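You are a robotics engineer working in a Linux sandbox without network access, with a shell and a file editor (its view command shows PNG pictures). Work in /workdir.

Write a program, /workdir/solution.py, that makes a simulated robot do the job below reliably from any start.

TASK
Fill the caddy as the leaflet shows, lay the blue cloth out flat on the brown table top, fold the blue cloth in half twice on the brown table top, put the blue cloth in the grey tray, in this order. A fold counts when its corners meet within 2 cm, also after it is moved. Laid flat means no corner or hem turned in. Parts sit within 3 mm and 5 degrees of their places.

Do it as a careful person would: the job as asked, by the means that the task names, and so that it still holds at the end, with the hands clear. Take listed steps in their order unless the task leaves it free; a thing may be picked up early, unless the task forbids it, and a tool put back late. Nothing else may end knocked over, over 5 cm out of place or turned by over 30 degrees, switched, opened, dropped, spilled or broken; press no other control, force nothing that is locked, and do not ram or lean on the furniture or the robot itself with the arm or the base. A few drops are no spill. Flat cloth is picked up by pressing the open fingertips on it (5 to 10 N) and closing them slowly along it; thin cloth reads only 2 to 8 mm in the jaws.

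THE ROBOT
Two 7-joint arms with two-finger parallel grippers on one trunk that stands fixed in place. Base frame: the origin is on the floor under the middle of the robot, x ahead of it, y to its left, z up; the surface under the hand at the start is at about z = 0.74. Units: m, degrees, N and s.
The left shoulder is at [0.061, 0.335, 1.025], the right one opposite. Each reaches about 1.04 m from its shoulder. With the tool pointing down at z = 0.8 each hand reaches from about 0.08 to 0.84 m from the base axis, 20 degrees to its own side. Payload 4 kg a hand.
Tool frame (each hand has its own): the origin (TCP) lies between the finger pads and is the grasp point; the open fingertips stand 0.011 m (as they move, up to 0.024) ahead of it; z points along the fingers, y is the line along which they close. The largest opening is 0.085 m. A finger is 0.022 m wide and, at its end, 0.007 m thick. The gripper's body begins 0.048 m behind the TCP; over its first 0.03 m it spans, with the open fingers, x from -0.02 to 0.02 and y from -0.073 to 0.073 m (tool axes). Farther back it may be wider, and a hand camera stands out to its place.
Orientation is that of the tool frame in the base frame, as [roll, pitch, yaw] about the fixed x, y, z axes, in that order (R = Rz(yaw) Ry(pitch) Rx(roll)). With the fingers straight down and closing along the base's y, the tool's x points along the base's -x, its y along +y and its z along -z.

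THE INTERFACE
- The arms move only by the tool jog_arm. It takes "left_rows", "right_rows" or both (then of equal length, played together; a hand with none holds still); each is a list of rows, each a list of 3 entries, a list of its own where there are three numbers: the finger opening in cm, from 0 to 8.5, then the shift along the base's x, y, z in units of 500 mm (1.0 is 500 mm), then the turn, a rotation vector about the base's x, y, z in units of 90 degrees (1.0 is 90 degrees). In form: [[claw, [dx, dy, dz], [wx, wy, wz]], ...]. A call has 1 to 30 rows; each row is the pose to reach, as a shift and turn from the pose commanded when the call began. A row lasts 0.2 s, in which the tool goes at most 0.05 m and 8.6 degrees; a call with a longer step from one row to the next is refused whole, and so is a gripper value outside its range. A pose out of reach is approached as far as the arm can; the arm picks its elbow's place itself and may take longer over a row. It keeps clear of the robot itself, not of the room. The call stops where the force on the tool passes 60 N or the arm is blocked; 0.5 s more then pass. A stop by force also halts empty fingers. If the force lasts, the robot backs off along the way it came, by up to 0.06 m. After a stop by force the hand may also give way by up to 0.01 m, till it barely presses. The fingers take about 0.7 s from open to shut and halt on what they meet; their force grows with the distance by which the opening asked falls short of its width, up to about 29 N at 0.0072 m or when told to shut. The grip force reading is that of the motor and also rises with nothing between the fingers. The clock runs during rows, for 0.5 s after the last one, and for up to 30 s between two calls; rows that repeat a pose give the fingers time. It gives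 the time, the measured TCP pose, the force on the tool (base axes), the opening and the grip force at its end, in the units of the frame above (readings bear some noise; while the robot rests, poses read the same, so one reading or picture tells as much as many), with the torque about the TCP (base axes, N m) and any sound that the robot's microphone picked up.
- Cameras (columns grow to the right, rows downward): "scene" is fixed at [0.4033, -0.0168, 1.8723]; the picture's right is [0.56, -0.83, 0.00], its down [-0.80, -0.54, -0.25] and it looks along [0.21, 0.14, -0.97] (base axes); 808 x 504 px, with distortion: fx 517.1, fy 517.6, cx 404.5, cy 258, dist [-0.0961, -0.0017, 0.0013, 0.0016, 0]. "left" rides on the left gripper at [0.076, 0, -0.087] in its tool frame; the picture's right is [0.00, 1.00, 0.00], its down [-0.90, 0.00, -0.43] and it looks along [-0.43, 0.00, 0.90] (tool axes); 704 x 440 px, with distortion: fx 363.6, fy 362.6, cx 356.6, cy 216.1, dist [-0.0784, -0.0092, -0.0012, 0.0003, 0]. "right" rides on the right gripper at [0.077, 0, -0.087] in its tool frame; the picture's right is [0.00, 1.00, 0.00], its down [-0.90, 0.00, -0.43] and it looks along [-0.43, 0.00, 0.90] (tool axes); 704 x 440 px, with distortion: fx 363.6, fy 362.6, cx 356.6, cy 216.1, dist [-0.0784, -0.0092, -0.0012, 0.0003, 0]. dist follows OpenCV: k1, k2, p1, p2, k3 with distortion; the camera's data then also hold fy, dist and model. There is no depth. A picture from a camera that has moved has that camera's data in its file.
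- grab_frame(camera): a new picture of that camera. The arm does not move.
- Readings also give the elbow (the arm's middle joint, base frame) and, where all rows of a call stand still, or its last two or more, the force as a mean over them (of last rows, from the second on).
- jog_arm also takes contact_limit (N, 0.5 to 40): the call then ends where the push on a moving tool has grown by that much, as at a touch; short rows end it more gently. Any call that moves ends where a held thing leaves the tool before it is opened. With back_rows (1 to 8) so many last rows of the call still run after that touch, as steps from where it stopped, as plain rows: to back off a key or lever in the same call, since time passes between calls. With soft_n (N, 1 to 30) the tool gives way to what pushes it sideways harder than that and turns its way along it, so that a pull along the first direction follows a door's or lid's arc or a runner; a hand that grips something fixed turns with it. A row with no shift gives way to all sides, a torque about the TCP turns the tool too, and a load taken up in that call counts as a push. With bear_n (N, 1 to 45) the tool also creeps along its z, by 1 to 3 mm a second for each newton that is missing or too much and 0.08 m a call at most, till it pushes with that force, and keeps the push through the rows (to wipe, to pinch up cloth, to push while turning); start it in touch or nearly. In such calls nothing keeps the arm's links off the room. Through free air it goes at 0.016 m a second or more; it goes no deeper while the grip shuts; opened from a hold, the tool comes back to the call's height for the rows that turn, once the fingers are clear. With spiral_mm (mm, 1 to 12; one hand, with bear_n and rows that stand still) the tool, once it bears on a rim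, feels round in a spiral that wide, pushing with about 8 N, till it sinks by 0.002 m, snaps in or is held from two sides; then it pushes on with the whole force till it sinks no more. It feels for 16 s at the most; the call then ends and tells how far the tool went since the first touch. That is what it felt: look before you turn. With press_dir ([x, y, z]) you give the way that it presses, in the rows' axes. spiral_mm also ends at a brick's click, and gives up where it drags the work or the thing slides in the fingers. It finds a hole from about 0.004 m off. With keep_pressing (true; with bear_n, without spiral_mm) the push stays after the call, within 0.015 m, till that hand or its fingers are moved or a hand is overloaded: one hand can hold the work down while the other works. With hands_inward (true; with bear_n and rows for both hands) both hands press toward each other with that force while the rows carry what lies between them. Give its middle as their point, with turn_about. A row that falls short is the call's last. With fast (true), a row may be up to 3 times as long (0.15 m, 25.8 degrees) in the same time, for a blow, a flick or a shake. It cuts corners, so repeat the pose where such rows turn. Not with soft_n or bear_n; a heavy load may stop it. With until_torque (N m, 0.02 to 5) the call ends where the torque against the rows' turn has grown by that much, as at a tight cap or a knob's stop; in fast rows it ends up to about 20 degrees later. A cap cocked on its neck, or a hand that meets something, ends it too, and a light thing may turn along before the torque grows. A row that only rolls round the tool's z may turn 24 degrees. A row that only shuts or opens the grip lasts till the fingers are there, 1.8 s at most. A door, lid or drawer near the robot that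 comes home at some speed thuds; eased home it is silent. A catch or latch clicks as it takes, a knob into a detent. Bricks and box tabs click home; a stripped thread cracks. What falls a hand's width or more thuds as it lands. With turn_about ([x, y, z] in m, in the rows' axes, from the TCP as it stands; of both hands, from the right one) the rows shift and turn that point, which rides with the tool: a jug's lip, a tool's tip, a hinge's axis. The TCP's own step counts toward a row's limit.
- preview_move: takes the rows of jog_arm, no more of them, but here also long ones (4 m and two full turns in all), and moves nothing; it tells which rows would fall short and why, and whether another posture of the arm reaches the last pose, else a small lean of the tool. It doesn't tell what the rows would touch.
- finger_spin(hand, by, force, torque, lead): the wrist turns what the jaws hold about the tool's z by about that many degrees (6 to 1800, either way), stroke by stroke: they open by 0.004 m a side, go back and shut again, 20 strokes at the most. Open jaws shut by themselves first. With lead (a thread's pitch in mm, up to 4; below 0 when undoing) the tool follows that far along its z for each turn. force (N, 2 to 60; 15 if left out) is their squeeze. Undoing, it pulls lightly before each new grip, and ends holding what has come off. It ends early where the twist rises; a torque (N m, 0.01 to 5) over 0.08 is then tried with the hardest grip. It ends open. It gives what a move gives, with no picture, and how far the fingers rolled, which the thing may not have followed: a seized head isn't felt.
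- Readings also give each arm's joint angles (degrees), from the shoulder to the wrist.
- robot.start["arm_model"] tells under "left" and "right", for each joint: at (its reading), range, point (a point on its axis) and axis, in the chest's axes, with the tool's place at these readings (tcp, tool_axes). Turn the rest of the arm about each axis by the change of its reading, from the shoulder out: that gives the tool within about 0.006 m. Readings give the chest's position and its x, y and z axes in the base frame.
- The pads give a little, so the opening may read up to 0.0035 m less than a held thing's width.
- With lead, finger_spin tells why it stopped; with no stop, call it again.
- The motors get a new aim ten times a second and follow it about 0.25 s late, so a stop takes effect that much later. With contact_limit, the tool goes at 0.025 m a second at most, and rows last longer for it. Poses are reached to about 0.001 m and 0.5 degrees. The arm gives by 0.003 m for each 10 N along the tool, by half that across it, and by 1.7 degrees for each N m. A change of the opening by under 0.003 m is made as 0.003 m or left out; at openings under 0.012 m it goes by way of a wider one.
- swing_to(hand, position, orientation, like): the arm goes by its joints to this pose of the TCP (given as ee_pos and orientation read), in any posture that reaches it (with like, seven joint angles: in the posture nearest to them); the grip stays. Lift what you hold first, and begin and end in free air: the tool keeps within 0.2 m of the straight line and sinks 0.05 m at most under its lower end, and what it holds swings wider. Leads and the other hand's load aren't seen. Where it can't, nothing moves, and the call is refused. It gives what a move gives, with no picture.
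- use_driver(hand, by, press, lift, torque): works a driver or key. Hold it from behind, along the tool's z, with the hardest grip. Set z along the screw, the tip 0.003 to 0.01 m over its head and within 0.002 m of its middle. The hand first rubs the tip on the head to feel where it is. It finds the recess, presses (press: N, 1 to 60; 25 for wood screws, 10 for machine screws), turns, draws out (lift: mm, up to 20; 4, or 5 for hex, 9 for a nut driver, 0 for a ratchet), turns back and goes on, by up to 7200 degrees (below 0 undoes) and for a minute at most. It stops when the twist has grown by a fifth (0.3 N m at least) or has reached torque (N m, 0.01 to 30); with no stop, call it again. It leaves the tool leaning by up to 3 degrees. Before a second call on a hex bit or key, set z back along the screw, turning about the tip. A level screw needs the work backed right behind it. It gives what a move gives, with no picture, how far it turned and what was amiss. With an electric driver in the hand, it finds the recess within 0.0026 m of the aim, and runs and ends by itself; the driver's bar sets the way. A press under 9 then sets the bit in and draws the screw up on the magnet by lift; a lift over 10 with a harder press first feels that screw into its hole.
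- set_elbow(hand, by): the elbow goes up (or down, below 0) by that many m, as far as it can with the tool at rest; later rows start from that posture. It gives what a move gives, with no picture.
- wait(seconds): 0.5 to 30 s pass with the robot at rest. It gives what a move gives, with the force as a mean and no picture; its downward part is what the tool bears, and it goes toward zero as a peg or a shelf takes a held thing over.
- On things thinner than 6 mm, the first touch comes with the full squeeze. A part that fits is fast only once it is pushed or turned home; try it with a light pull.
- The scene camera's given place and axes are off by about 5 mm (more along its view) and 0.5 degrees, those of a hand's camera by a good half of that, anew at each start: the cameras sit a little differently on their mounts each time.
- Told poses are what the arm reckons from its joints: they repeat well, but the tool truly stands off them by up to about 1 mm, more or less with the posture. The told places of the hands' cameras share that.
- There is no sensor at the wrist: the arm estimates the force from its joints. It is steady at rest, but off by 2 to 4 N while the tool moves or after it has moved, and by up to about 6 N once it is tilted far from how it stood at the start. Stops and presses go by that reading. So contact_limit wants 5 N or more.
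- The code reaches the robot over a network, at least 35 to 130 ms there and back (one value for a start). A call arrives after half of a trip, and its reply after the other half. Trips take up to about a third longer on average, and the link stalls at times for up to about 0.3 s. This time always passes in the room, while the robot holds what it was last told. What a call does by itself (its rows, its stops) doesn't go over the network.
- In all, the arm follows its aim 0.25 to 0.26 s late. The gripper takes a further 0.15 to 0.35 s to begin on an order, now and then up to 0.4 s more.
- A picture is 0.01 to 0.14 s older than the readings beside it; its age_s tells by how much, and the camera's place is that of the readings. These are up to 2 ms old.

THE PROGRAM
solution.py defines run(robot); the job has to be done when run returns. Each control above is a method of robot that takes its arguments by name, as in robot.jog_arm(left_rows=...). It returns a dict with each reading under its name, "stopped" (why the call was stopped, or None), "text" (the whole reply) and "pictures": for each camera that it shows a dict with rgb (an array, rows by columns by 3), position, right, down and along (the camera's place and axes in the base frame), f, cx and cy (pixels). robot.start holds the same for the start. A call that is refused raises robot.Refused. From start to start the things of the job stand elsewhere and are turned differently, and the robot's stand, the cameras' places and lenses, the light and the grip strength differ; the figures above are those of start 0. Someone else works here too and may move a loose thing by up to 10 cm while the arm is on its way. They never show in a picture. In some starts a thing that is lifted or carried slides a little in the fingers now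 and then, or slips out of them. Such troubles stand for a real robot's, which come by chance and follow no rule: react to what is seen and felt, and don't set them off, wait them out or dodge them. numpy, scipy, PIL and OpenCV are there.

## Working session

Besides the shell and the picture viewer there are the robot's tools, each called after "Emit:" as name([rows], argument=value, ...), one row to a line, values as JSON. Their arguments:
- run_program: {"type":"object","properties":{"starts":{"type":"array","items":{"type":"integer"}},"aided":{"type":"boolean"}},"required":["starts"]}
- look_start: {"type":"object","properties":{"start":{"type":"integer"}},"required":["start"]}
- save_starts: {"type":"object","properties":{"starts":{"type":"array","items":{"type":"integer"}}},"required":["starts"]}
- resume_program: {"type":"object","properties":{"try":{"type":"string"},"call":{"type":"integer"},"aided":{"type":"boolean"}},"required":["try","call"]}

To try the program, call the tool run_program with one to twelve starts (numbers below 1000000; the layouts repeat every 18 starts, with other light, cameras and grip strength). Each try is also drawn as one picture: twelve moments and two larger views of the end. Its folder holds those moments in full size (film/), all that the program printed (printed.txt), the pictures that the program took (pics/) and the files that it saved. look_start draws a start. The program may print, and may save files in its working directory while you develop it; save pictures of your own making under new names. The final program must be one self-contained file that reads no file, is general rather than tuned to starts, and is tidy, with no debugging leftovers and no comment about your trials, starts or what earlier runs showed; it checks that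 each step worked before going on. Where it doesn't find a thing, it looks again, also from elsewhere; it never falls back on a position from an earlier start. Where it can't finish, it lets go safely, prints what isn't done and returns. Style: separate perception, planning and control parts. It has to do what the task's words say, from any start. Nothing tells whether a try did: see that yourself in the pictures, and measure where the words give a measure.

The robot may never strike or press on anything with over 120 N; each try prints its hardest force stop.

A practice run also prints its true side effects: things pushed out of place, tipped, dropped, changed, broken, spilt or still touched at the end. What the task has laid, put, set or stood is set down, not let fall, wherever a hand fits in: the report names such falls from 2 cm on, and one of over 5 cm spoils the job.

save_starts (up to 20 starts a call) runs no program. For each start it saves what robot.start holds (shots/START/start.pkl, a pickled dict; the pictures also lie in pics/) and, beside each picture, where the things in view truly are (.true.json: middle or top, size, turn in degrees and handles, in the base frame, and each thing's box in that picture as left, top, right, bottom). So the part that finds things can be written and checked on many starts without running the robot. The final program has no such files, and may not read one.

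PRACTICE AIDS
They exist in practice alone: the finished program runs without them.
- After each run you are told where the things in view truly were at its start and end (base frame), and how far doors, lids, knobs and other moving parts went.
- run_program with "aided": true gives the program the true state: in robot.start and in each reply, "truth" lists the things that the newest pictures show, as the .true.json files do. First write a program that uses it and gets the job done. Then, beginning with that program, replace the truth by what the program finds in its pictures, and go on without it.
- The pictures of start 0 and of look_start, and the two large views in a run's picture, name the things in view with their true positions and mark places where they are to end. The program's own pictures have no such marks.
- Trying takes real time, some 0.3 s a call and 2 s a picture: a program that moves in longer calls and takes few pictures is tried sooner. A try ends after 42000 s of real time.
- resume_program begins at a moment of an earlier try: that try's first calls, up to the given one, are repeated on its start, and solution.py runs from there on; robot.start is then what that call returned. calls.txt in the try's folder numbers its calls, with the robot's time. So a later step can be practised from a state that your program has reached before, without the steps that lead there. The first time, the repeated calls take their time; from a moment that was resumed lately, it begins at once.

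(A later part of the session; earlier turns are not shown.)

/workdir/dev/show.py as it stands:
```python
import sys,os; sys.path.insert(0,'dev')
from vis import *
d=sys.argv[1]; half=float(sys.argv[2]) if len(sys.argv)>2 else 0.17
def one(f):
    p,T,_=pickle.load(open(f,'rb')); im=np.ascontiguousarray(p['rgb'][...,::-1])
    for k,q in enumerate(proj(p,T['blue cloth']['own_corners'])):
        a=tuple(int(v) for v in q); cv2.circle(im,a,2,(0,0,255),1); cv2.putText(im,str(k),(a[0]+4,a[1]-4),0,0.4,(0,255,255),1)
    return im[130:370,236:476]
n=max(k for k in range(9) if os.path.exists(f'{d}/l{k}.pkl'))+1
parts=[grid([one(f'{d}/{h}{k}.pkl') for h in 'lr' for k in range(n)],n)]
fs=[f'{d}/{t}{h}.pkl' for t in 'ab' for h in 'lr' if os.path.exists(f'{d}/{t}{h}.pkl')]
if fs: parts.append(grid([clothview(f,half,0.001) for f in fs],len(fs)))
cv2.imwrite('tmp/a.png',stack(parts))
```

Emit:
resume_program(try="runs/008_start17", call=58, aided=true)

```text
start 17: the program ran to its end; ended at 133 s after 21 calls; force stops 0; side effects: none; picture: runs/011_start17/film.png
truly, at the start (base frame, m): cleaning caddy middle [0.591, 0.309, 0.755], turned 84.0 degrees; screen cleaner middle [0.315, 0.405, 0.791], turned -58.0 degrees; dusting brush middle [0.564, 0.484, 0.783], turned 49.0 degrees; swab tube middle [0.424, 0.272, 0.782], turned -29.0 degrees; putty tub middle [0.474, 0.339, 0.769], turned 178.0 degrees; blue cloth middle [0.524, 0.104, 0.758], its own corners [[0.426, 0.16, 0.75], [0.46, 0.113, 0.741], [0.545, 0.004, 0.741], [0.573, 0.146, 0.753]], 26% lying open; brown table top top [0.64, -0.18, 0.74], turned -90.0 degrees; cloth tray top [0.463, -0.182, 0.744], turned -86.0 degrees; grey tray middle [0.463, -0.182, 0.752], turned -86.0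 degrees; teal patch lead middle [0.608, 0.653, 0.743]; white spacer middle [0.465, -0.36, 0.751], turned -90.0 degrees; caddy leaflet middle [0.834, 0.257, 0.873], turned -91.0 degrees; teal plug middle [0.718, 0.633, 0.746], turned -90.0 degrees; white spacer middle [0.39, -0.36, 0.751], turned -90.0 degrees; white spacer middle [0.465, -0.406, 0.751], turned -90.0 degrees; teal plug middle [0.718, 0.673, 0.746], turned -90.0 degrees
truly, at the end (base frame, m): cleaning caddy middle [0.595, 0.309, 0.755], turned 86.0 degrees; screen cleaner middle [0.315, 0.405, 0.791], turned -58.0 degrees; dusting brush middle [0.564, 0.484, 0.783], turned 49.0 degrees; swab tube middle [0.424, 0.272, 0.782], turned -29.0 degrees; putty tub middle [0.474, 0.339, 0.769], turned 178.0 degrees; blue cloth middle [0.415, -0.135, 0.745], its own corners [[0.556, -0.162, 0.766], [0.558, -0.17, 0.752], [0.286, -0.212, 0.741], [0.3, -0.213, 0.747]], 45% lying open; brown table top top [0.64, -0.18, 0.74], turned -90.0 degrees; cloth tray top [0.766, -0.171, 0.744], turned -90.0 degrees; white spacer middle [0.39, -0.36, 0.751], turned -90.0 degrees; white spacer middle [0.465, -0.36, 0.751], turned -90.0 degrees; white spacer middle [0.39, -0.406, 0.751], turned -90.0 degrees; white spacer middle [0.465, -0.406, 0.751], turned -90.0 degrees; white spacer middle [0.39, -0.452, 0.751], turned -90.0 degrees; white spacer middle [0.465, -0.452, 0.751], turned -90.0 degrees; white spacer middle [0.39, -0.498, 0.751], turned -90.0 degrees; white spacer middle [0.465, -0.498, 0.751], turned -90.0 degrees
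```

```bash
cd /workdir; d=$(ls -d runs/011*); cat $d/log.txt; tail -n1 $d/calls.txt; rm -f tmp/a.png; python3 dev/show.py $d
```

```text
press # 3 t 109.6 rt 16 |l [0.276, 0.053, 0.764] -217 F[-0.1, 0.4, 4.9] o0.0355 |r [0.535, 0.089, 0.764] -127 F[0.5, -0.4, 5.2] o0.0352
     [[548, 103, 7], [553, -175, 14], [283, -202, 1], [262, 65, 1]] 0.94 0.754
pinch # 6 t 119.7 rt 112 |l [0.276, 0.053, 0.774] -217 F[1.4, -1.0, 1.0] o0.0015 |r [0.535, 0.088, 0.774] -127 F[0.4, 0.3, 0.1] o0.002
     [[546, 103, 20], [558, -165, 15], [283, -204, 1], [264, 63, 19]] 0.9 0.76
over # 9 t 123.9 rt 161 |l [0.295, -0.188, 0.776] -127 F[-0.8, 0.0, 1.5] o0.0015 |r [0.54, -0.172, 0.776] -172 F[0.6, 0.7, 1.3] o0.002
     [[558, -169, 23], [558, -172, 11], [285, -213, 1], [287, -198, 20]] 0.45 0.766
open # 12 t 125.5 rt 177 |l [0.295, -0.188, 0.776] -127 F[-1.1, -0.1, 1.6] o0.0315 |r [0.54, -0.172, 0.776] -172 F[1.1, 0.8, 1.4] o0.032
     [[556, -157, 16], [558, -171, 11], [286, -212, 1], [299, -206, 16]] 0.45 0.765
away # 15 t 127.1 rt 189 |l [0.295, -0.187, 0.836] -127 F[-1.8, 0.5, 1.1] o0.0315 |r [0.54, -0.172, 0.836] -172 F[0.4, 0.3, 0.2] o0.032
     [[556, -162, 26], [558, -170, 12], [286, -212, 1], [300, -213, 7]] 0.45 0.766
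a # 21 t 133.2 rt 207
     [[556, -162, 26], [558, -170, 12], [286, -212, 1], [300, -213, 7]] 0.45 0.766
79 133.4 s grab_frame
```

View /workdir/tmp/a.png

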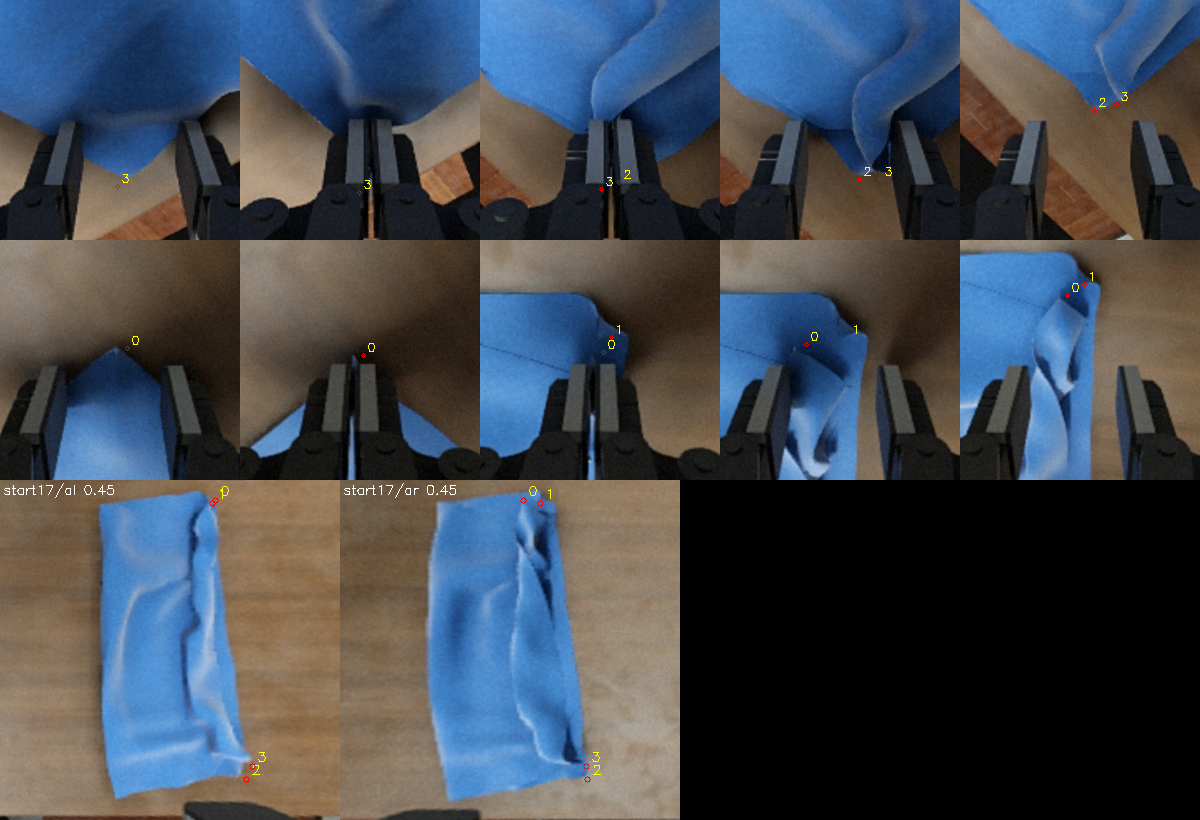

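```bash
cd /workdir; ls; ls src dev runs; cat src/00_head.py src/10_geom.py
```

```text
__pycache__
dev
pics
runs
shots
solution.py
src
start0
tmp
dev:
e1.py
e10.py
e2.py
e3.py
e4.py
e5.py
e6.py
e7.py
e8.py
e9.py
ex.sh
explib.py
mont.py
show.py
vis.py
x2.py

runs:
002_start0
003_start16
004_start1
004_start10
004_start13
004_start14
004_start17
004_start2
004_start3
004_start4
004_start5
004_start7
004_start8
004_start9
005_start1
005_start10
005_start13
005_start17
005_start4
005_start8
006_start17
007_start17
008_start17
009_start17
010_start17
011_start17

src:
00_head.py
10_geom.py
40_reach.py
60_control.py
"""Fill the cleaning caddy, spread the blue cloth, fold it twice and put it in the grey tray.

Parts: geometry, perception (pictures to places), planning (places to poses),
control (poses to motion) and the job that ties them together.
Units are metres, degrees and newtons in the base frame; jaw openings are in cm.
"""
import itertools
import math
from dataclasses import dataclass, replace

import cv2
import numpy as np
from scipy import ndimage
from scipy.optimize import least_squares
from scipy.spatial.transform import Rotation

HANDS = ("left", "right")
TABLE = 0.74                # height of the table top
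TIP = 0.024                 # nearly shut fingertips stand this far ahead of the TCP
TOUCH = TABLE + TIP         # TCP height at which they meet the table
OPEN = 8.5
SHOULDER = {"left": np.array([0.061, 0.335, 1.025]), "right": np.array([0.061, -0.335, 1.025])}
UPPER_ARM, FOREARM, HAND_LENGTH = 0.421, 0.314, 0.31
CAMERA_IN_TOOL = np.array([0.076, 0.0, -0.087])


class Trouble(Exception):
    """A step that did not work."""


# ---------------------------------------------------------------- geometry

POINTING_DOWN = Rotation.from_euler("xyz", [180, 0, 180], degrees=True)


def norm(v):
    return float(np.linalg.norm(v))


def unit(v):
    v = np.asarray(v, float)
    return v / max(norm(v), 1e-9)


def direction(angle):
    return np.array([math.cos(math.radians(angle)), math.sin(math.radians(angle))])


def bearing(v):
    return math.degrees(math.atan2(v[1], v[0]))


def leftward(v):
    return np.array([-v[1], v[0]])


def nearest_angle(angle, to, period=360.0):
    return to + (angle - to + period / 2) % period - period / 2


def at(xy, z):
    return np.array([xy[0], xy[1], z], float)


@dataclass(frozen=True, eq=False)
class Pose:
    """A tool pose. yaw is the way the hand's camera looks, and is not wrapped;
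    lean is the way and the angle by which the fingers swing out from straight down."""
    pos: np.ndarray
    yaw: float
    lean: tuple = (0.0, 0.0)

    @property
    def rotation(self):
        swing = Rotation.from_rotvec([self.lean[1], -self.lean[0], 0.0], degrees=True)
        return swing * Rotation.from_euler("z", self.yaw, degrees=True) * POINTING_DOWN

    @property
    def xy(self):
        return self.pos[:2]

    def at_height(self, z):
        return replace(self, pos=at(self.pos, z))

    def shifted(self, by):
        return replace(self, pos=self.pos + np.pad(np.asarray(by, float), (0, 3 - len(by))))

    def toward(self, other, share):
        lean = np.add(self.lean, share * np.subtract(other.lean, self.lean))
        return Pose(self.pos + share * (other.pos - self.pos), self.yaw + share * (other.yaw - self.yaw), tuple(lean))

    def turn_to(self, other):
        return math.hypot(other.yaw - self.yaw, norm(np.subtract(other.lean, self.lean)))


def pose_of(pos, rotation, yaw_near):
    along = rotation.apply([0, 0, 1.0])
    lean = unit(along[:2]) * math.degrees(math.acos(min(1.0, -along[2])))
    rest = Pose(pos, 0.0, tuple(lean)).rotation.inv() * rotation
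    return Pose(np.array(pos, float), nearest_angle(-rest.as_rotvec(degrees=True)[2], yaw_near), tuple(lean))
```

```bash
cd /workdir; cat src/40_reach.py src/60_control.py dev/x2.py dev/ex.sh dev/e10.py
```

```text
# ---------------------------------------------------------------- planning: reach

def free_yaw(hand, xy):
    """The yaw at which the last wrist joint stands in the middle of its range."""
    return bearing(np.asarray(xy)[:2] - SHOULDER[hand][:2]) - 180.0


def reach_margin(hand, pose):
    """Roughly how far (m) the pose lies inside what the arm can do with its elbow up."""
    along = pose.rotation.apply([0, 0, 1.0])
    wrist = pose.pos - HAND_LENGTH * along - SHOULDER[hand]
    span = norm(wrist)
    if not 0.26 < span < 0.72:
        return min(span - 0.26, 0.72 - span)
    out = wrist / span
    up = unit(np.array([0, 0, 1.0]) - out[2] * out)
    ahead = (UPPER_ARM ** 2 - FOREARM ** 2 + span ** 2) / (2 * span)
    elbow = ahead * out + math.sqrt(UPPER_ARM ** 2 - ahead ** 2) * up
    bend = math.degrees(math.acos(np.clip(unit(wrist - elbow) @ along, -1, 1)))
    twist = abs(pose.yaw - free_yaw(hand, pose.pos))
    return min(span - 0.26, 0.72 - span, (112 - bend) * 0.003, (152 - twist) * 0.003)


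def within_reach(hand, pose):
    """The pose, leant away from the shoulder as far as the arm needs."""
    outward = unit(pose.xy - SHOULDER[hand][:2])
    for extra in range(0, 42, 2):
        leant = replace(pose, lean=tuple(np.add(pose.lean, extra * outward)))
        if reach_margin(hand, replace(leant, yaw=free_yaw(hand, pose.pos))) > 0:
            break
    return leant


def tool_pose(hand, pos, yaw, period=360.0):
    """Fingers down at pos, with the whole turns (or half turns) of yaw that suit the wrist."""
    return Pose(np.array(pos, float), nearest_angle(yaw, free_yaw(hand, pos), period))


# ---------------------------------------------------------------- control

class Arms:
    """Moves both arms along poses and keeps their latest readings."""

    def __init__(self, robot):
        self.robot = robot
        self.reading = robot.start
        self.jaws = {h: min(OPEN, 100 * self.opening(h)) if self.opening(h) > 0.012 else 0.0 for h in HANDS}

    def pose(self, hand):
        pos = self.reading[hand + "_ee_pos"]
        rotation = Rotation.from_euler("xyz", self.reading[hand + "_orientation"], degrees=True)
        last_joint = self.reading[hand + "_joint angles"][6]
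        return pose_of(pos, rotation, free_yaw(hand, pos) + (last_joint if hand == "right" else -last_joint))

    def opening(self, hand):
        return self.reading[hand + "_opening"]

    def force(self, hand):
        return np.array(self.reading[hand + "_force"])

    def jog(self, rows, **options):
        """One call; rows gives each hand's (pose, jaws) row by row. Returns why it stopped."""
        arguments = {}
        for hand, steps in rows.items():
            now = self.pose(hand)
            back = now.rotation.inv()
            arguments[hand + "_rows"] = [[float(jaws), ((pose.pos - now.pos) / 0.5).tolist(),
                                          ((pose.rotation * back).as_rotvec(degrees=True) / 90).tolist()]
                                         for pose, jaws in steps]
            self.jaws[hand] = steps[-1][1]
        self.reading = self.robot.jog_arm(**arguments, **options)
        return self.reading["stopped"]

    def follow(self, paths, jaws=None, step=0.04, turn=8.0, hold=0, **options):
        """Takes the hands through their waypoints in step with each other. Returns why it stopped."""
        jaws = {h: self.jaws[h] if jaws is None else jaws for h in paths}
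        legs = max(map(len, paths.values()))
        paths = {h: [self.pose(h), *p] + [p[-1]] * (legs - len(p)) for h, p in paths.items()}
        rows = {h: [] for h in paths}
        for i in range(legs):
            count = max(math.ceil(max(norm(p[i + 1].pos - p[i].pos) / step, p[i].turn_to(p[i + 1]) / turn, 1e-6))
                        for p in paths.values())
            for h, p in paths.items():
                rows[h] += [p[i].toward(p[i + 1], (k + 1) / count) for k in range(count)]
        rows = {h: r + r[-1:] * hold for h, r in rows.items()}
        total, done = max(map(len, rows.values())), 0
        while done < total:
            end = min(total, done + 30)
            for h, r in rows.items():
                now = self.pose(h)
                end = next((k for k in range(done + 1, end) if now.turn_to(r[k]) > 170), end)
            stopped = self.jog({h: [(p, jaws[h]) for p in r[done:end]] for h, r in rows.items()}, **options)
            if stopped:
                return stopped
            for h, r in rows.items():
                if norm(r[end - 1].pos - self.pose(h).pos) > 0.012 or r[end - 1].turn_to(self.pose(h)) > 5:
                    return f"the {h} arm fell short"
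            done = end
        return None

    def go(self, paths, **options):
        """As follow, for moves that have to arrive."""
        stopped = self.follow(paths, **options)
        if stopped:
            raise Trouble(stopped)

    def set_jaws(self, hands, jaws):
        self.jog({h: [(self.pose(h), jaws)] for h in hands})

    def pinch(self, hands, push=7.0):
        """Presses the open fingertips on what lies under them and closes them slowly along it."""
        rows = {}
        for h in hands:
            here, wide = self.pose(h), self.jaws[h]
            openings = [wide] * 3 + list(np.arange(wide - 0.5, 1.25, -0.5)) + [0.0] * 3
            # A hair's shift from row to row keeps each row to its usual 0.2 s.
            rows[h] = [(here.shifted([0.00015 * (k % 2)]), jaws) for k, jaws in enumerate(openings)]
        self.jog(rows, bear_n=push)


import pickle, time
def log(*a):
    with open('log.txt','a') as f: print(*a,file=f)
class X(Arms):
    def __init__(s,robot):
        super().__init__(robot); s.T={}; s.t0=time.time(); s.upd(robot.start); s.calls=0
    def upd(s,r):
        for t in r.get('truth',[]): s.T[t['name']]=t
    def jog(s,rows,**o):
        r=super().jog(rows,**o); s.upd(s.reading); s.calls+=1
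        if r: log('STOP',r)
        return r
    def say(s,tag,hs=HANDS):
        L=s.reading
        log(tag,'#',s.calls,'t',L['t'],'rt',round(time.time()-s.t0),*[f"|{h[0]} {s.pose(h).pos.round(3).tolist()} {s.pose(h).yaw:.0f} F{L[h+'_force']} o{L[h+'_opening']}" for h in hs])
        t=s.T.get('blue cloth')
        if t: log('    ',(np.array(t['own_corners'])*1000-[0,0,740]).round().astype(int).tolist(),t.get('lies_open'),t.get('top_z'))
    def snap(s,cam,name):
        r=s.robot.grab_frame(camera=cam); p=r['pictures'][cam]; s.upd(r); s.calls+=1
        pickle.dump((p,dict(s.T),{k:v for k,v in s.reading.items() if k not in('pictures','truth')}),open(f'{name}.pkl','wb')); return p
    def corners(s): return np.array(s.T['blue cloth']['own_corners'])
    def P(s,xy,z,yaw): return Pose(at(xy,z),yaw)
    def look(s,name,z=1.05):
        c=s.T['blue cloth']['centre']
        s.go({h:[s.pose(h).at_height(max(0.86,s.pose(h).pos[2])),Pose(np.array([c[0],c[1]+dy,z]),yaw)] for h,dy,yaw in(('left',0.17,-90),('right',-0.17,-270))},jaws=8.5)
        s.snap('left',name+'l'); s.snap('right',name+'r'); s.say(name,[])
cat src/00_head.py src/10_geom.py src/40_reach.py src/60_control.py dev/x2.py dev/$1.py > solution.py; python3 -m py_compile solution.py
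def run(robot):
    x=X(robot); P=x.P; x.snap('scene','s0'); C=x.corners()[:,:2]
    s=unit(C[2]+C[1]-C[3]-C[0]); e=unit(C[0]-C[3]); yaw=bearing(e)-180; k=0.013
    A={'left':dict(p=C[3]+k*s+k*e,y=yaw-45,q=C[2]-k*s+k*e,y2=yaw+45,g=3.5),
       'right':dict(p=C[0]+k*s-k*e,y=yaw+45,q=C[1]-0.005*s-k*e,y2=yaw,g=3.5)}
    x.go({h:[P(a['p'],0.9,a['y']),P(a['p'],0.8,a['y'])] for h,a in A.items()},jaws=3.5,turn=20,fast=True,step=0.06)
    x.jog({h:[(P(a['p'],z,a['y']),a['g']) for z in (0.78,0.768,0.762,0.762)] for h,a in A.items()}); x.say('press')
    x.snap('left','l0'); x.snap('right','r0')
    x.jog({h:[(x.pose(h).shifted([0,0,dz]),g) for dz,g in zip([0.0006,0,0.0006,0,0.0006,0,0.0006,0,0.003,0.006,0.012],[3,2.5,2,1.5,0,0,0,0,0,0,0])] for h,a in A.items()})
    x.say('pinch'); x.snap('left','l1'); x.snap('right','r1')
    def arc(a): return [P(a['p']+f*(a['q']-a['p']),TOUCH+z,a['y']+f*(a['y2']-a['y'])) for f,z in ((0.05,0.025),(0.42,0.125),(0.58,0.125),(0.95,0.035),(1,0.012))]
    x.go({h:arc(a) for h,a in A.items()},step=0.025); x.say('over'); x.snap('left','l2'); x.snap('right','r2')
    x.set_jaws(HANDS,3.2); x.say('open'); x.snap('left','l3'); x.snap('right','r3')
    x.go({h:[x.pose(h).shifted([0,0,0.06])] for h in HANDS},step=0.03); x.say('away'); x.snap('left','l4'); x.snap('right','r4')
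    x.go(dict(left=[P([0.35,0.1],0.95,-130)],right=[P([0.55,-0.25],0.95,-220)]),turn=20,fast=True,step=0.1)
    x.look('a')
```

```bash
cd /workdir; cat dev/vis.py dev/show.py dev/mont.py; cat dev/e7.py
```

```text
import numpy as np, cv2, pickle
def proj(p,P):
    P=np.asarray(P,float); R=np.array([p['right'],p['down'],p['along']],float)
    c=(P-np.array(p['position']))@R.T; x=c[...,0]/c[...,2]; y=c[...,1]/c[...,2]; r=x*x+y*y
    k1,k2,p1,p2,k3=p['dist']; d=1+k1*r+k2*r*r+k3*r**3
    u=(x*d+2*p1*x*y+p2*(r+2*x*x))*p['f']+p['cx']; v=(y*d+p1*(r+2*y*y)+2*p2*x*y)*p['fy']+p['cy']
    bad=(c[...,2]<0.02)|(r>2.2); u=np.where(bad,-1e3,u)
    return np.stack([u,v],-1)
def ortho(p,c,half,res,z=0.742):
    hx,hy=(half,half) if np.isscalar(half) else half
    xs=c[0]+hx-np.arange(int(2*hx/res))*res; ys=c[1]+hy-np.arange(int(2*hy/res))*res
    Xg,Yg=np.meshgrid(xs,ys,indexing='ij'); uv=proj(p,np.stack([Xg,Yg,Xg*0+z],-1)).astype(np.float32)
    im=cv2.remap(np.ascontiguousarray(p['rgb'][...,::-1]),uv[...,0],uv[...,1],cv2.INTER_CUBIC)
    return im,lambda q:(int(round((c[1]+hy-q[1])/res)),int(round((c[0]+hx-q[0])/res)))
def onplane(p,P,z=0.742):
    o=np.array(p['position']); P=np.array(P); return o+(P-o)*(z-o[2])/(P[2]-o[2])
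def grid(ims,cols):
    H=max(i.shape[0] for i in ims);W=max(i.shape[1] for i in ims)
    R=-(-len(ims)//cols); M=np.zeros((R*H,cols*W,3),np.uint8)
    for k,i in enumerate(ims): M[k//cols*H:k//cols*H+i.shape[0],k%cols*W:k%cols*W+i.shape[1]]=i
    return M
def clothview(f,half=0.2,res=0.001,label=None):
    p,T,_=pickle.load(open(f,'rb')); t=T['blue cloth']
    im,px=ortho(p,t['centre'],half,res)
    for k,q in enumerate(t['own_corners']):
        a=px(onplane(p,q)); cv2.circle(im,a,3,(0,0,255),1); cv2.putText(im,str(k),(a[0]+5,a[1]-5),0,0.45,(0,255,255),1)
    cv2.putText(im,(label or f.split('_')[-1][:-4])+f" {t['lies_open']}",(3,14),0,0.45,(255,255,255),1)
    return im
if __name__=='__main__':
    import sys,os
    out,cols,half,res=sys.argv[1],int(sys.argv[2]),float(sys.argv[3]),float(sys.argv[4])
    cv2.imwrite(out,grid([clothview(f,half,res) for f in sys.argv[5:] if os.path.exists(f)],cols))
def raw(f): return np.ascontiguousarray(pickle.load(open(f,'rb'))[0]['rgb'][...,::-1])
def stack(parts):
    W=max(p.shape[1] for p in parts); return np.vstack([np.pad(p,((0,0),(0,W-p.shape[1]),(0,0))) for p in parts])
import sys,os; sys.path.insert(0,'dev')
from vis import *
d=sys.argv[1]; half=float(sys.argv[2]) if len(sys.argv)>2 else 0.17
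def one(f):
    p,T,_=pickle.load(open(f,'rb')); im=np.ascontiguousarray(p['rgb'][...,::-1])
    for k,q in enumerate(proj(p,T['blue cloth']['own_corners'])):
        a=tuple(int(v) for v in q); cv2.circle(im,a,2,(0,0,255),1); cv2.putText(im,str(k),(a[0]+4,a[1]-4),0,0.4,(0,255,255),1)
    return im[130:370,236:476]
n=max(k for k in range(9) if os.path.exists(f'{d}/l{k}.pkl'))+1
parts=[grid([one(f'{d}/{h}{k}.pkl') for h in 'lr' for k in range(n)],n)]
fs=[f'{d}/{t}{h}.pkl' for t in 'ab' for h in 'lr' if os.path.exists(f'{d}/{t}{h}.pkl')]
if fs: parts.append(grid([clothview(f,half,0.001) for f in fs],len(fs)))
cv2.imwrite('tmp/a.png',stack(parts))
import sys,cv2,numpy as np
# usage: mont.py out cols scale files...
out,cols,sc=sys.argv[1],int(sys.argv[2]),float(sys.argv[3])
ims=[]
for f in sys.argv[4:]:
    im=cv2.imread(f)
    if im is None: continue
    im=cv2.resize(im,None,fx=sc,fy=sc,interpolation=cv2.INTER_AREA if sc<1 else cv2.INTER_CUBIC)
    cv2.putText(im,f.split('/')[-1][:-4] if len(set(a.rsplit('/',1)[0] for a in sys.argv[4:]))==1 else '/'.join(f.split('/')[-2:])[:-4],(4,14),0,0.45,(0,255,255),1); ims.append(im)
H=max(i.shape[0] for i in ims);W=max(i.shape[1] for i in ims)
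R=-(-len(ims)//cols); M=np.zeros((R*H,cols*W,3),np.uint8)
for k,i in enumerate(ims): M[k//cols*H:k//cols*H+i.shape[0],k%cols*W:k%cols*W+i.shape[1]]=i
cv2.imwrite(out,M)
def run(robot):
    x=X(robot); P=x.P; x.snap('scene','s0'); t=x.T['cloth tray']; c=np.array(t['top'][:2]); a=(t['yaw']+45)%90-45
    p=c-0.105*direction(a)
    x.go(dict(left=[P([0.42,0.3],0.95,-180)],right=[P(p,0.85,-270+a),P(p,0.773,-270+a)]),jaws=3)
    x.set_jaws(['right'],0); x.go(dict(right=[P([0.66,-0.17],0.773,-270)])); x.set_jaws(['right'],3)
    x.go(dict(right=[P([0.66,-0.17],0.86,-270)]))
    C=x.corners()[:,:2]
    pa=C[2]+[0.014,0.0125]; pb=np.array([C[1][0]-0.03,-0.07+0.002])
    x.go(dict(left=[P([0.35,0.1],0.95,-180),P(pa,0.85,-180),P(pa,0.766,-180)],right=[P(pb,0.9,-220),P(pb,0.85,-180),P(pb,0.766,-180)]),jaws=3.5); x.say('down')
    for k,gs in enumerate(([3.5]*4,[3,2.5,2,2],[1.6,1.2,1.2],[0.6,0,0,0])):
        x.jog({h:[(x.pose(h).shifted([0.00015*(i%2)]),g) for i,g in enumerate(gs)] for h in HANDS},bear_n=7)
        x.snap('left',f'l{k}'); x.snap('right',f'r{k}'); x.say(f'c{k}')
    s=np.array([0,-0.11])
    x.go({h:[P(q,0.775,-180),P(q+s,0.775,-180),P(q+s,0.768,-180)] for h,q in zip(HANDS,(pa,pb))},step=0.02); x.say('dragged')
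    x.set_jaws(HANDS,3.5); x.snap('left','l4'); x.snap('right','r4')
    x.go({h:[x.pose(h).at_height(0.86)] for h in HANDS}); x.go(dict(left=[P([0.35,0.1],0.95,-130)],right=[P([0.55,-0.25],0.95,-220)]))
    x.look('a')
```

```bash
cd /workdir; python3 dev/show.py runs/011_start17; cat runs/011_start17/log.txt; cat shots/0/pics/000_scene.true.json | head -c 5000
```

```text
press # 3 t 109.6 rt 16 |l [0.276, 0.053, 0.764] -217 F[-0.1, 0.4, 4.9] o0.0355 |r [0.535, 0.089, 0.764] -127 F[0.5, -0.4, 5.2] o0.0352
     [[548, 103, 7], [553, -175, 14], [283, -202, 1], [262, 65, 1]] 0.94 0.754
pinch # 6 t 119.7 rt 112 |l [0.276, 0.053, 0.774] -217 F[1.4, -1.0, 1.0] o0.0015 |r [0.535, 0.088, 0.774] -127 F[0.4, 0.3, 0.1] o0.002
     [[546, 103, 20], [558, -165, 15], [283, -204, 1], [264, 63, 19]] 0.9 0.76
over # 9 t 123.9 rt 161 |l [0.295, -0.188, 0.776] -127 F[-0.8, 0.0, 1.5] o0.0015 |r [0.54, -0.172, 0.776] -172 F[0.6, 0.7, 1.3] o0.002
     [[558, -169, 23], [558, -172, 11], [285, -213, 1], [287, -198, 20]] 0.45 0.766
open # 12 t 125.5 rt 177 |l [0.295, -0.188, 0.776] -127 F[-1.1, -0.1, 1.6] o0.0315 |r [0.54, -0.172, 0.776] -172 F[1.1, 0.8, 1.4] o0.032
     [[556, -157, 16], [558, -171, 11], [286, -212, 1], [299, -206, 16]] 0.45 0.765
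away # 15 t 127.1 rt 189 |l [0.295, -0.187, 0.836] -127 F[-1.8, 0.5, 1.1] o0.0315 |r [0.54, -0.172, 0.836] -172 F[0.4, 0.3, 0.2] o0.032
     [[556, -162, 26], [558, -170, 12], [286, -212, 1], [300, -213, 7]] 0.45 0.766
a # 21 t 133.2 rt 207
     [[556, -162, 26], [558, -170, 12], [286, -212, 1], [300, -213, 7]] 0.45 0.766
{"time_s": 0.0, "things": [{"name": "cleaning caddy", "centre": [0.731, 0.481, 0.755], "size": [0.204, 0.056, 0.03], "yaw": 69.0, "tilt": 0, "foot_top_z": [0.74, 0.77], "box": [274, 116, 341, 198]}, {"name": "screen cleaner", "centre": [0.421, 0.219, 0.791], "size": [0.034, 0.034, 0.102], "yaw": 99.0, "tilt": 0, "foot_top_z": [0.74, 0.842], "box": [304, 314, 326, 334]}, {"name": "dusting brush", "centre": [0.473, 0.325, 0.783], "size": [0.029, 0.029, 0.087], "yaw": 155.0, "tilt": 0, "foot_top_z": [0.74, 0.827], "box": [280, 266, 299, 287]}, {"name": "swab tube", "centre": [0.617, 0.494, 0.782], "size": [0.03, 0.03, 0.084], "yaw": -68.0, "tilt": 0, "foot_top_z": [0.74, 0.824], "box": [258, 172, 280, 199]}, {"name": "putty tub", "centre": [0.439, 0.49, 0.769], "size": [0.041, 0.041, 0.058], "yaw": 89.0, "tilt": 0, "foot_top_z": [0.74, 0.798], "box": [212, 238, 238, 263]}, {"name": "blue cloth", "centre": [0.575, 0.139, 0.758], "corners": [[0.476, 0.161, 0.745], [0.619, 0.032, 0.77], [0.639, 0.161, 0.758], [0.6, 0.256, 0.741]], "top_z": 0.794, "own_corners": [[0.476, 0.161, 0.745], [0.53, 0.139, 0.741], [0.619, 0.032, 0.77], [0.6, 0.256, 0.741]], "lies_open": 0.22, "box": [352, 248, 440, 320]}, {"name": "brown table top", "top": [0.74, -0.18, 0.74], "size": [1.47, 0.79], "yaw": -90.0}, {"name": "cloth tray", "top": [0.652, -0.163, 0.744], "size": [0.209, 0.209], "yaw": -66.0}, {"name": "grey tray", "centre": [0.652, -0.163, 0.752], "size": [0.215, 0.215, 0.024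], "yaw": -66.0, "tilt": 0, "foot_top_z": [0.74, 0.764], "box": [468, 280, 576, 392]}, {"name": "white spacer", "centre": [0.565, -0.36, 0.751], "size": [0.012, 0.012, 0.022], "yaw": -90.0, "tilt": 0, "foot_top_z": [0.74, 0.762]}, {"name": "white spacer", "centre": [0.49, -0.36, 0.751], "size": [0.012, 0.012, 0.022], "yaw": -90.0, "tilt": 0, "foot_top_z": [0.74, 0.762]}, {"name": "white spacer", "centre": [0.565, -0.406, 0.751], "size": [0.012, 0.012, 0.022], "yaw": -90.0, "tilt": 0, "foot_top_z": [0.74, 0.762], "box": [595, 431, 605, 438]}, {"name": "white spacer", "centre": [0.49, -0.406, 0.751], "size": [0.012, 0.012, 0.022], "yaw": -90.0, "tilt": 0, "foot_top_z": [0.74, 0.762]}, {"name": "white spacer", "centre": [0.565, -0.452, 0.751], "size": [0.012, 0.012, 0.022], "yaw": -90.0, "tilt": 0, "foot_top_z": [0.74, 0.762], "box": [613, 443, 623, 450]}, {"name": "white spacer", "centre": [0.49, -0.452, 0.751], "size": [0.012, 0.012, 0.022], "yaw": -90.0, "tilt": 0, "foot_top_z": [0.74, 0.762]}]}
```

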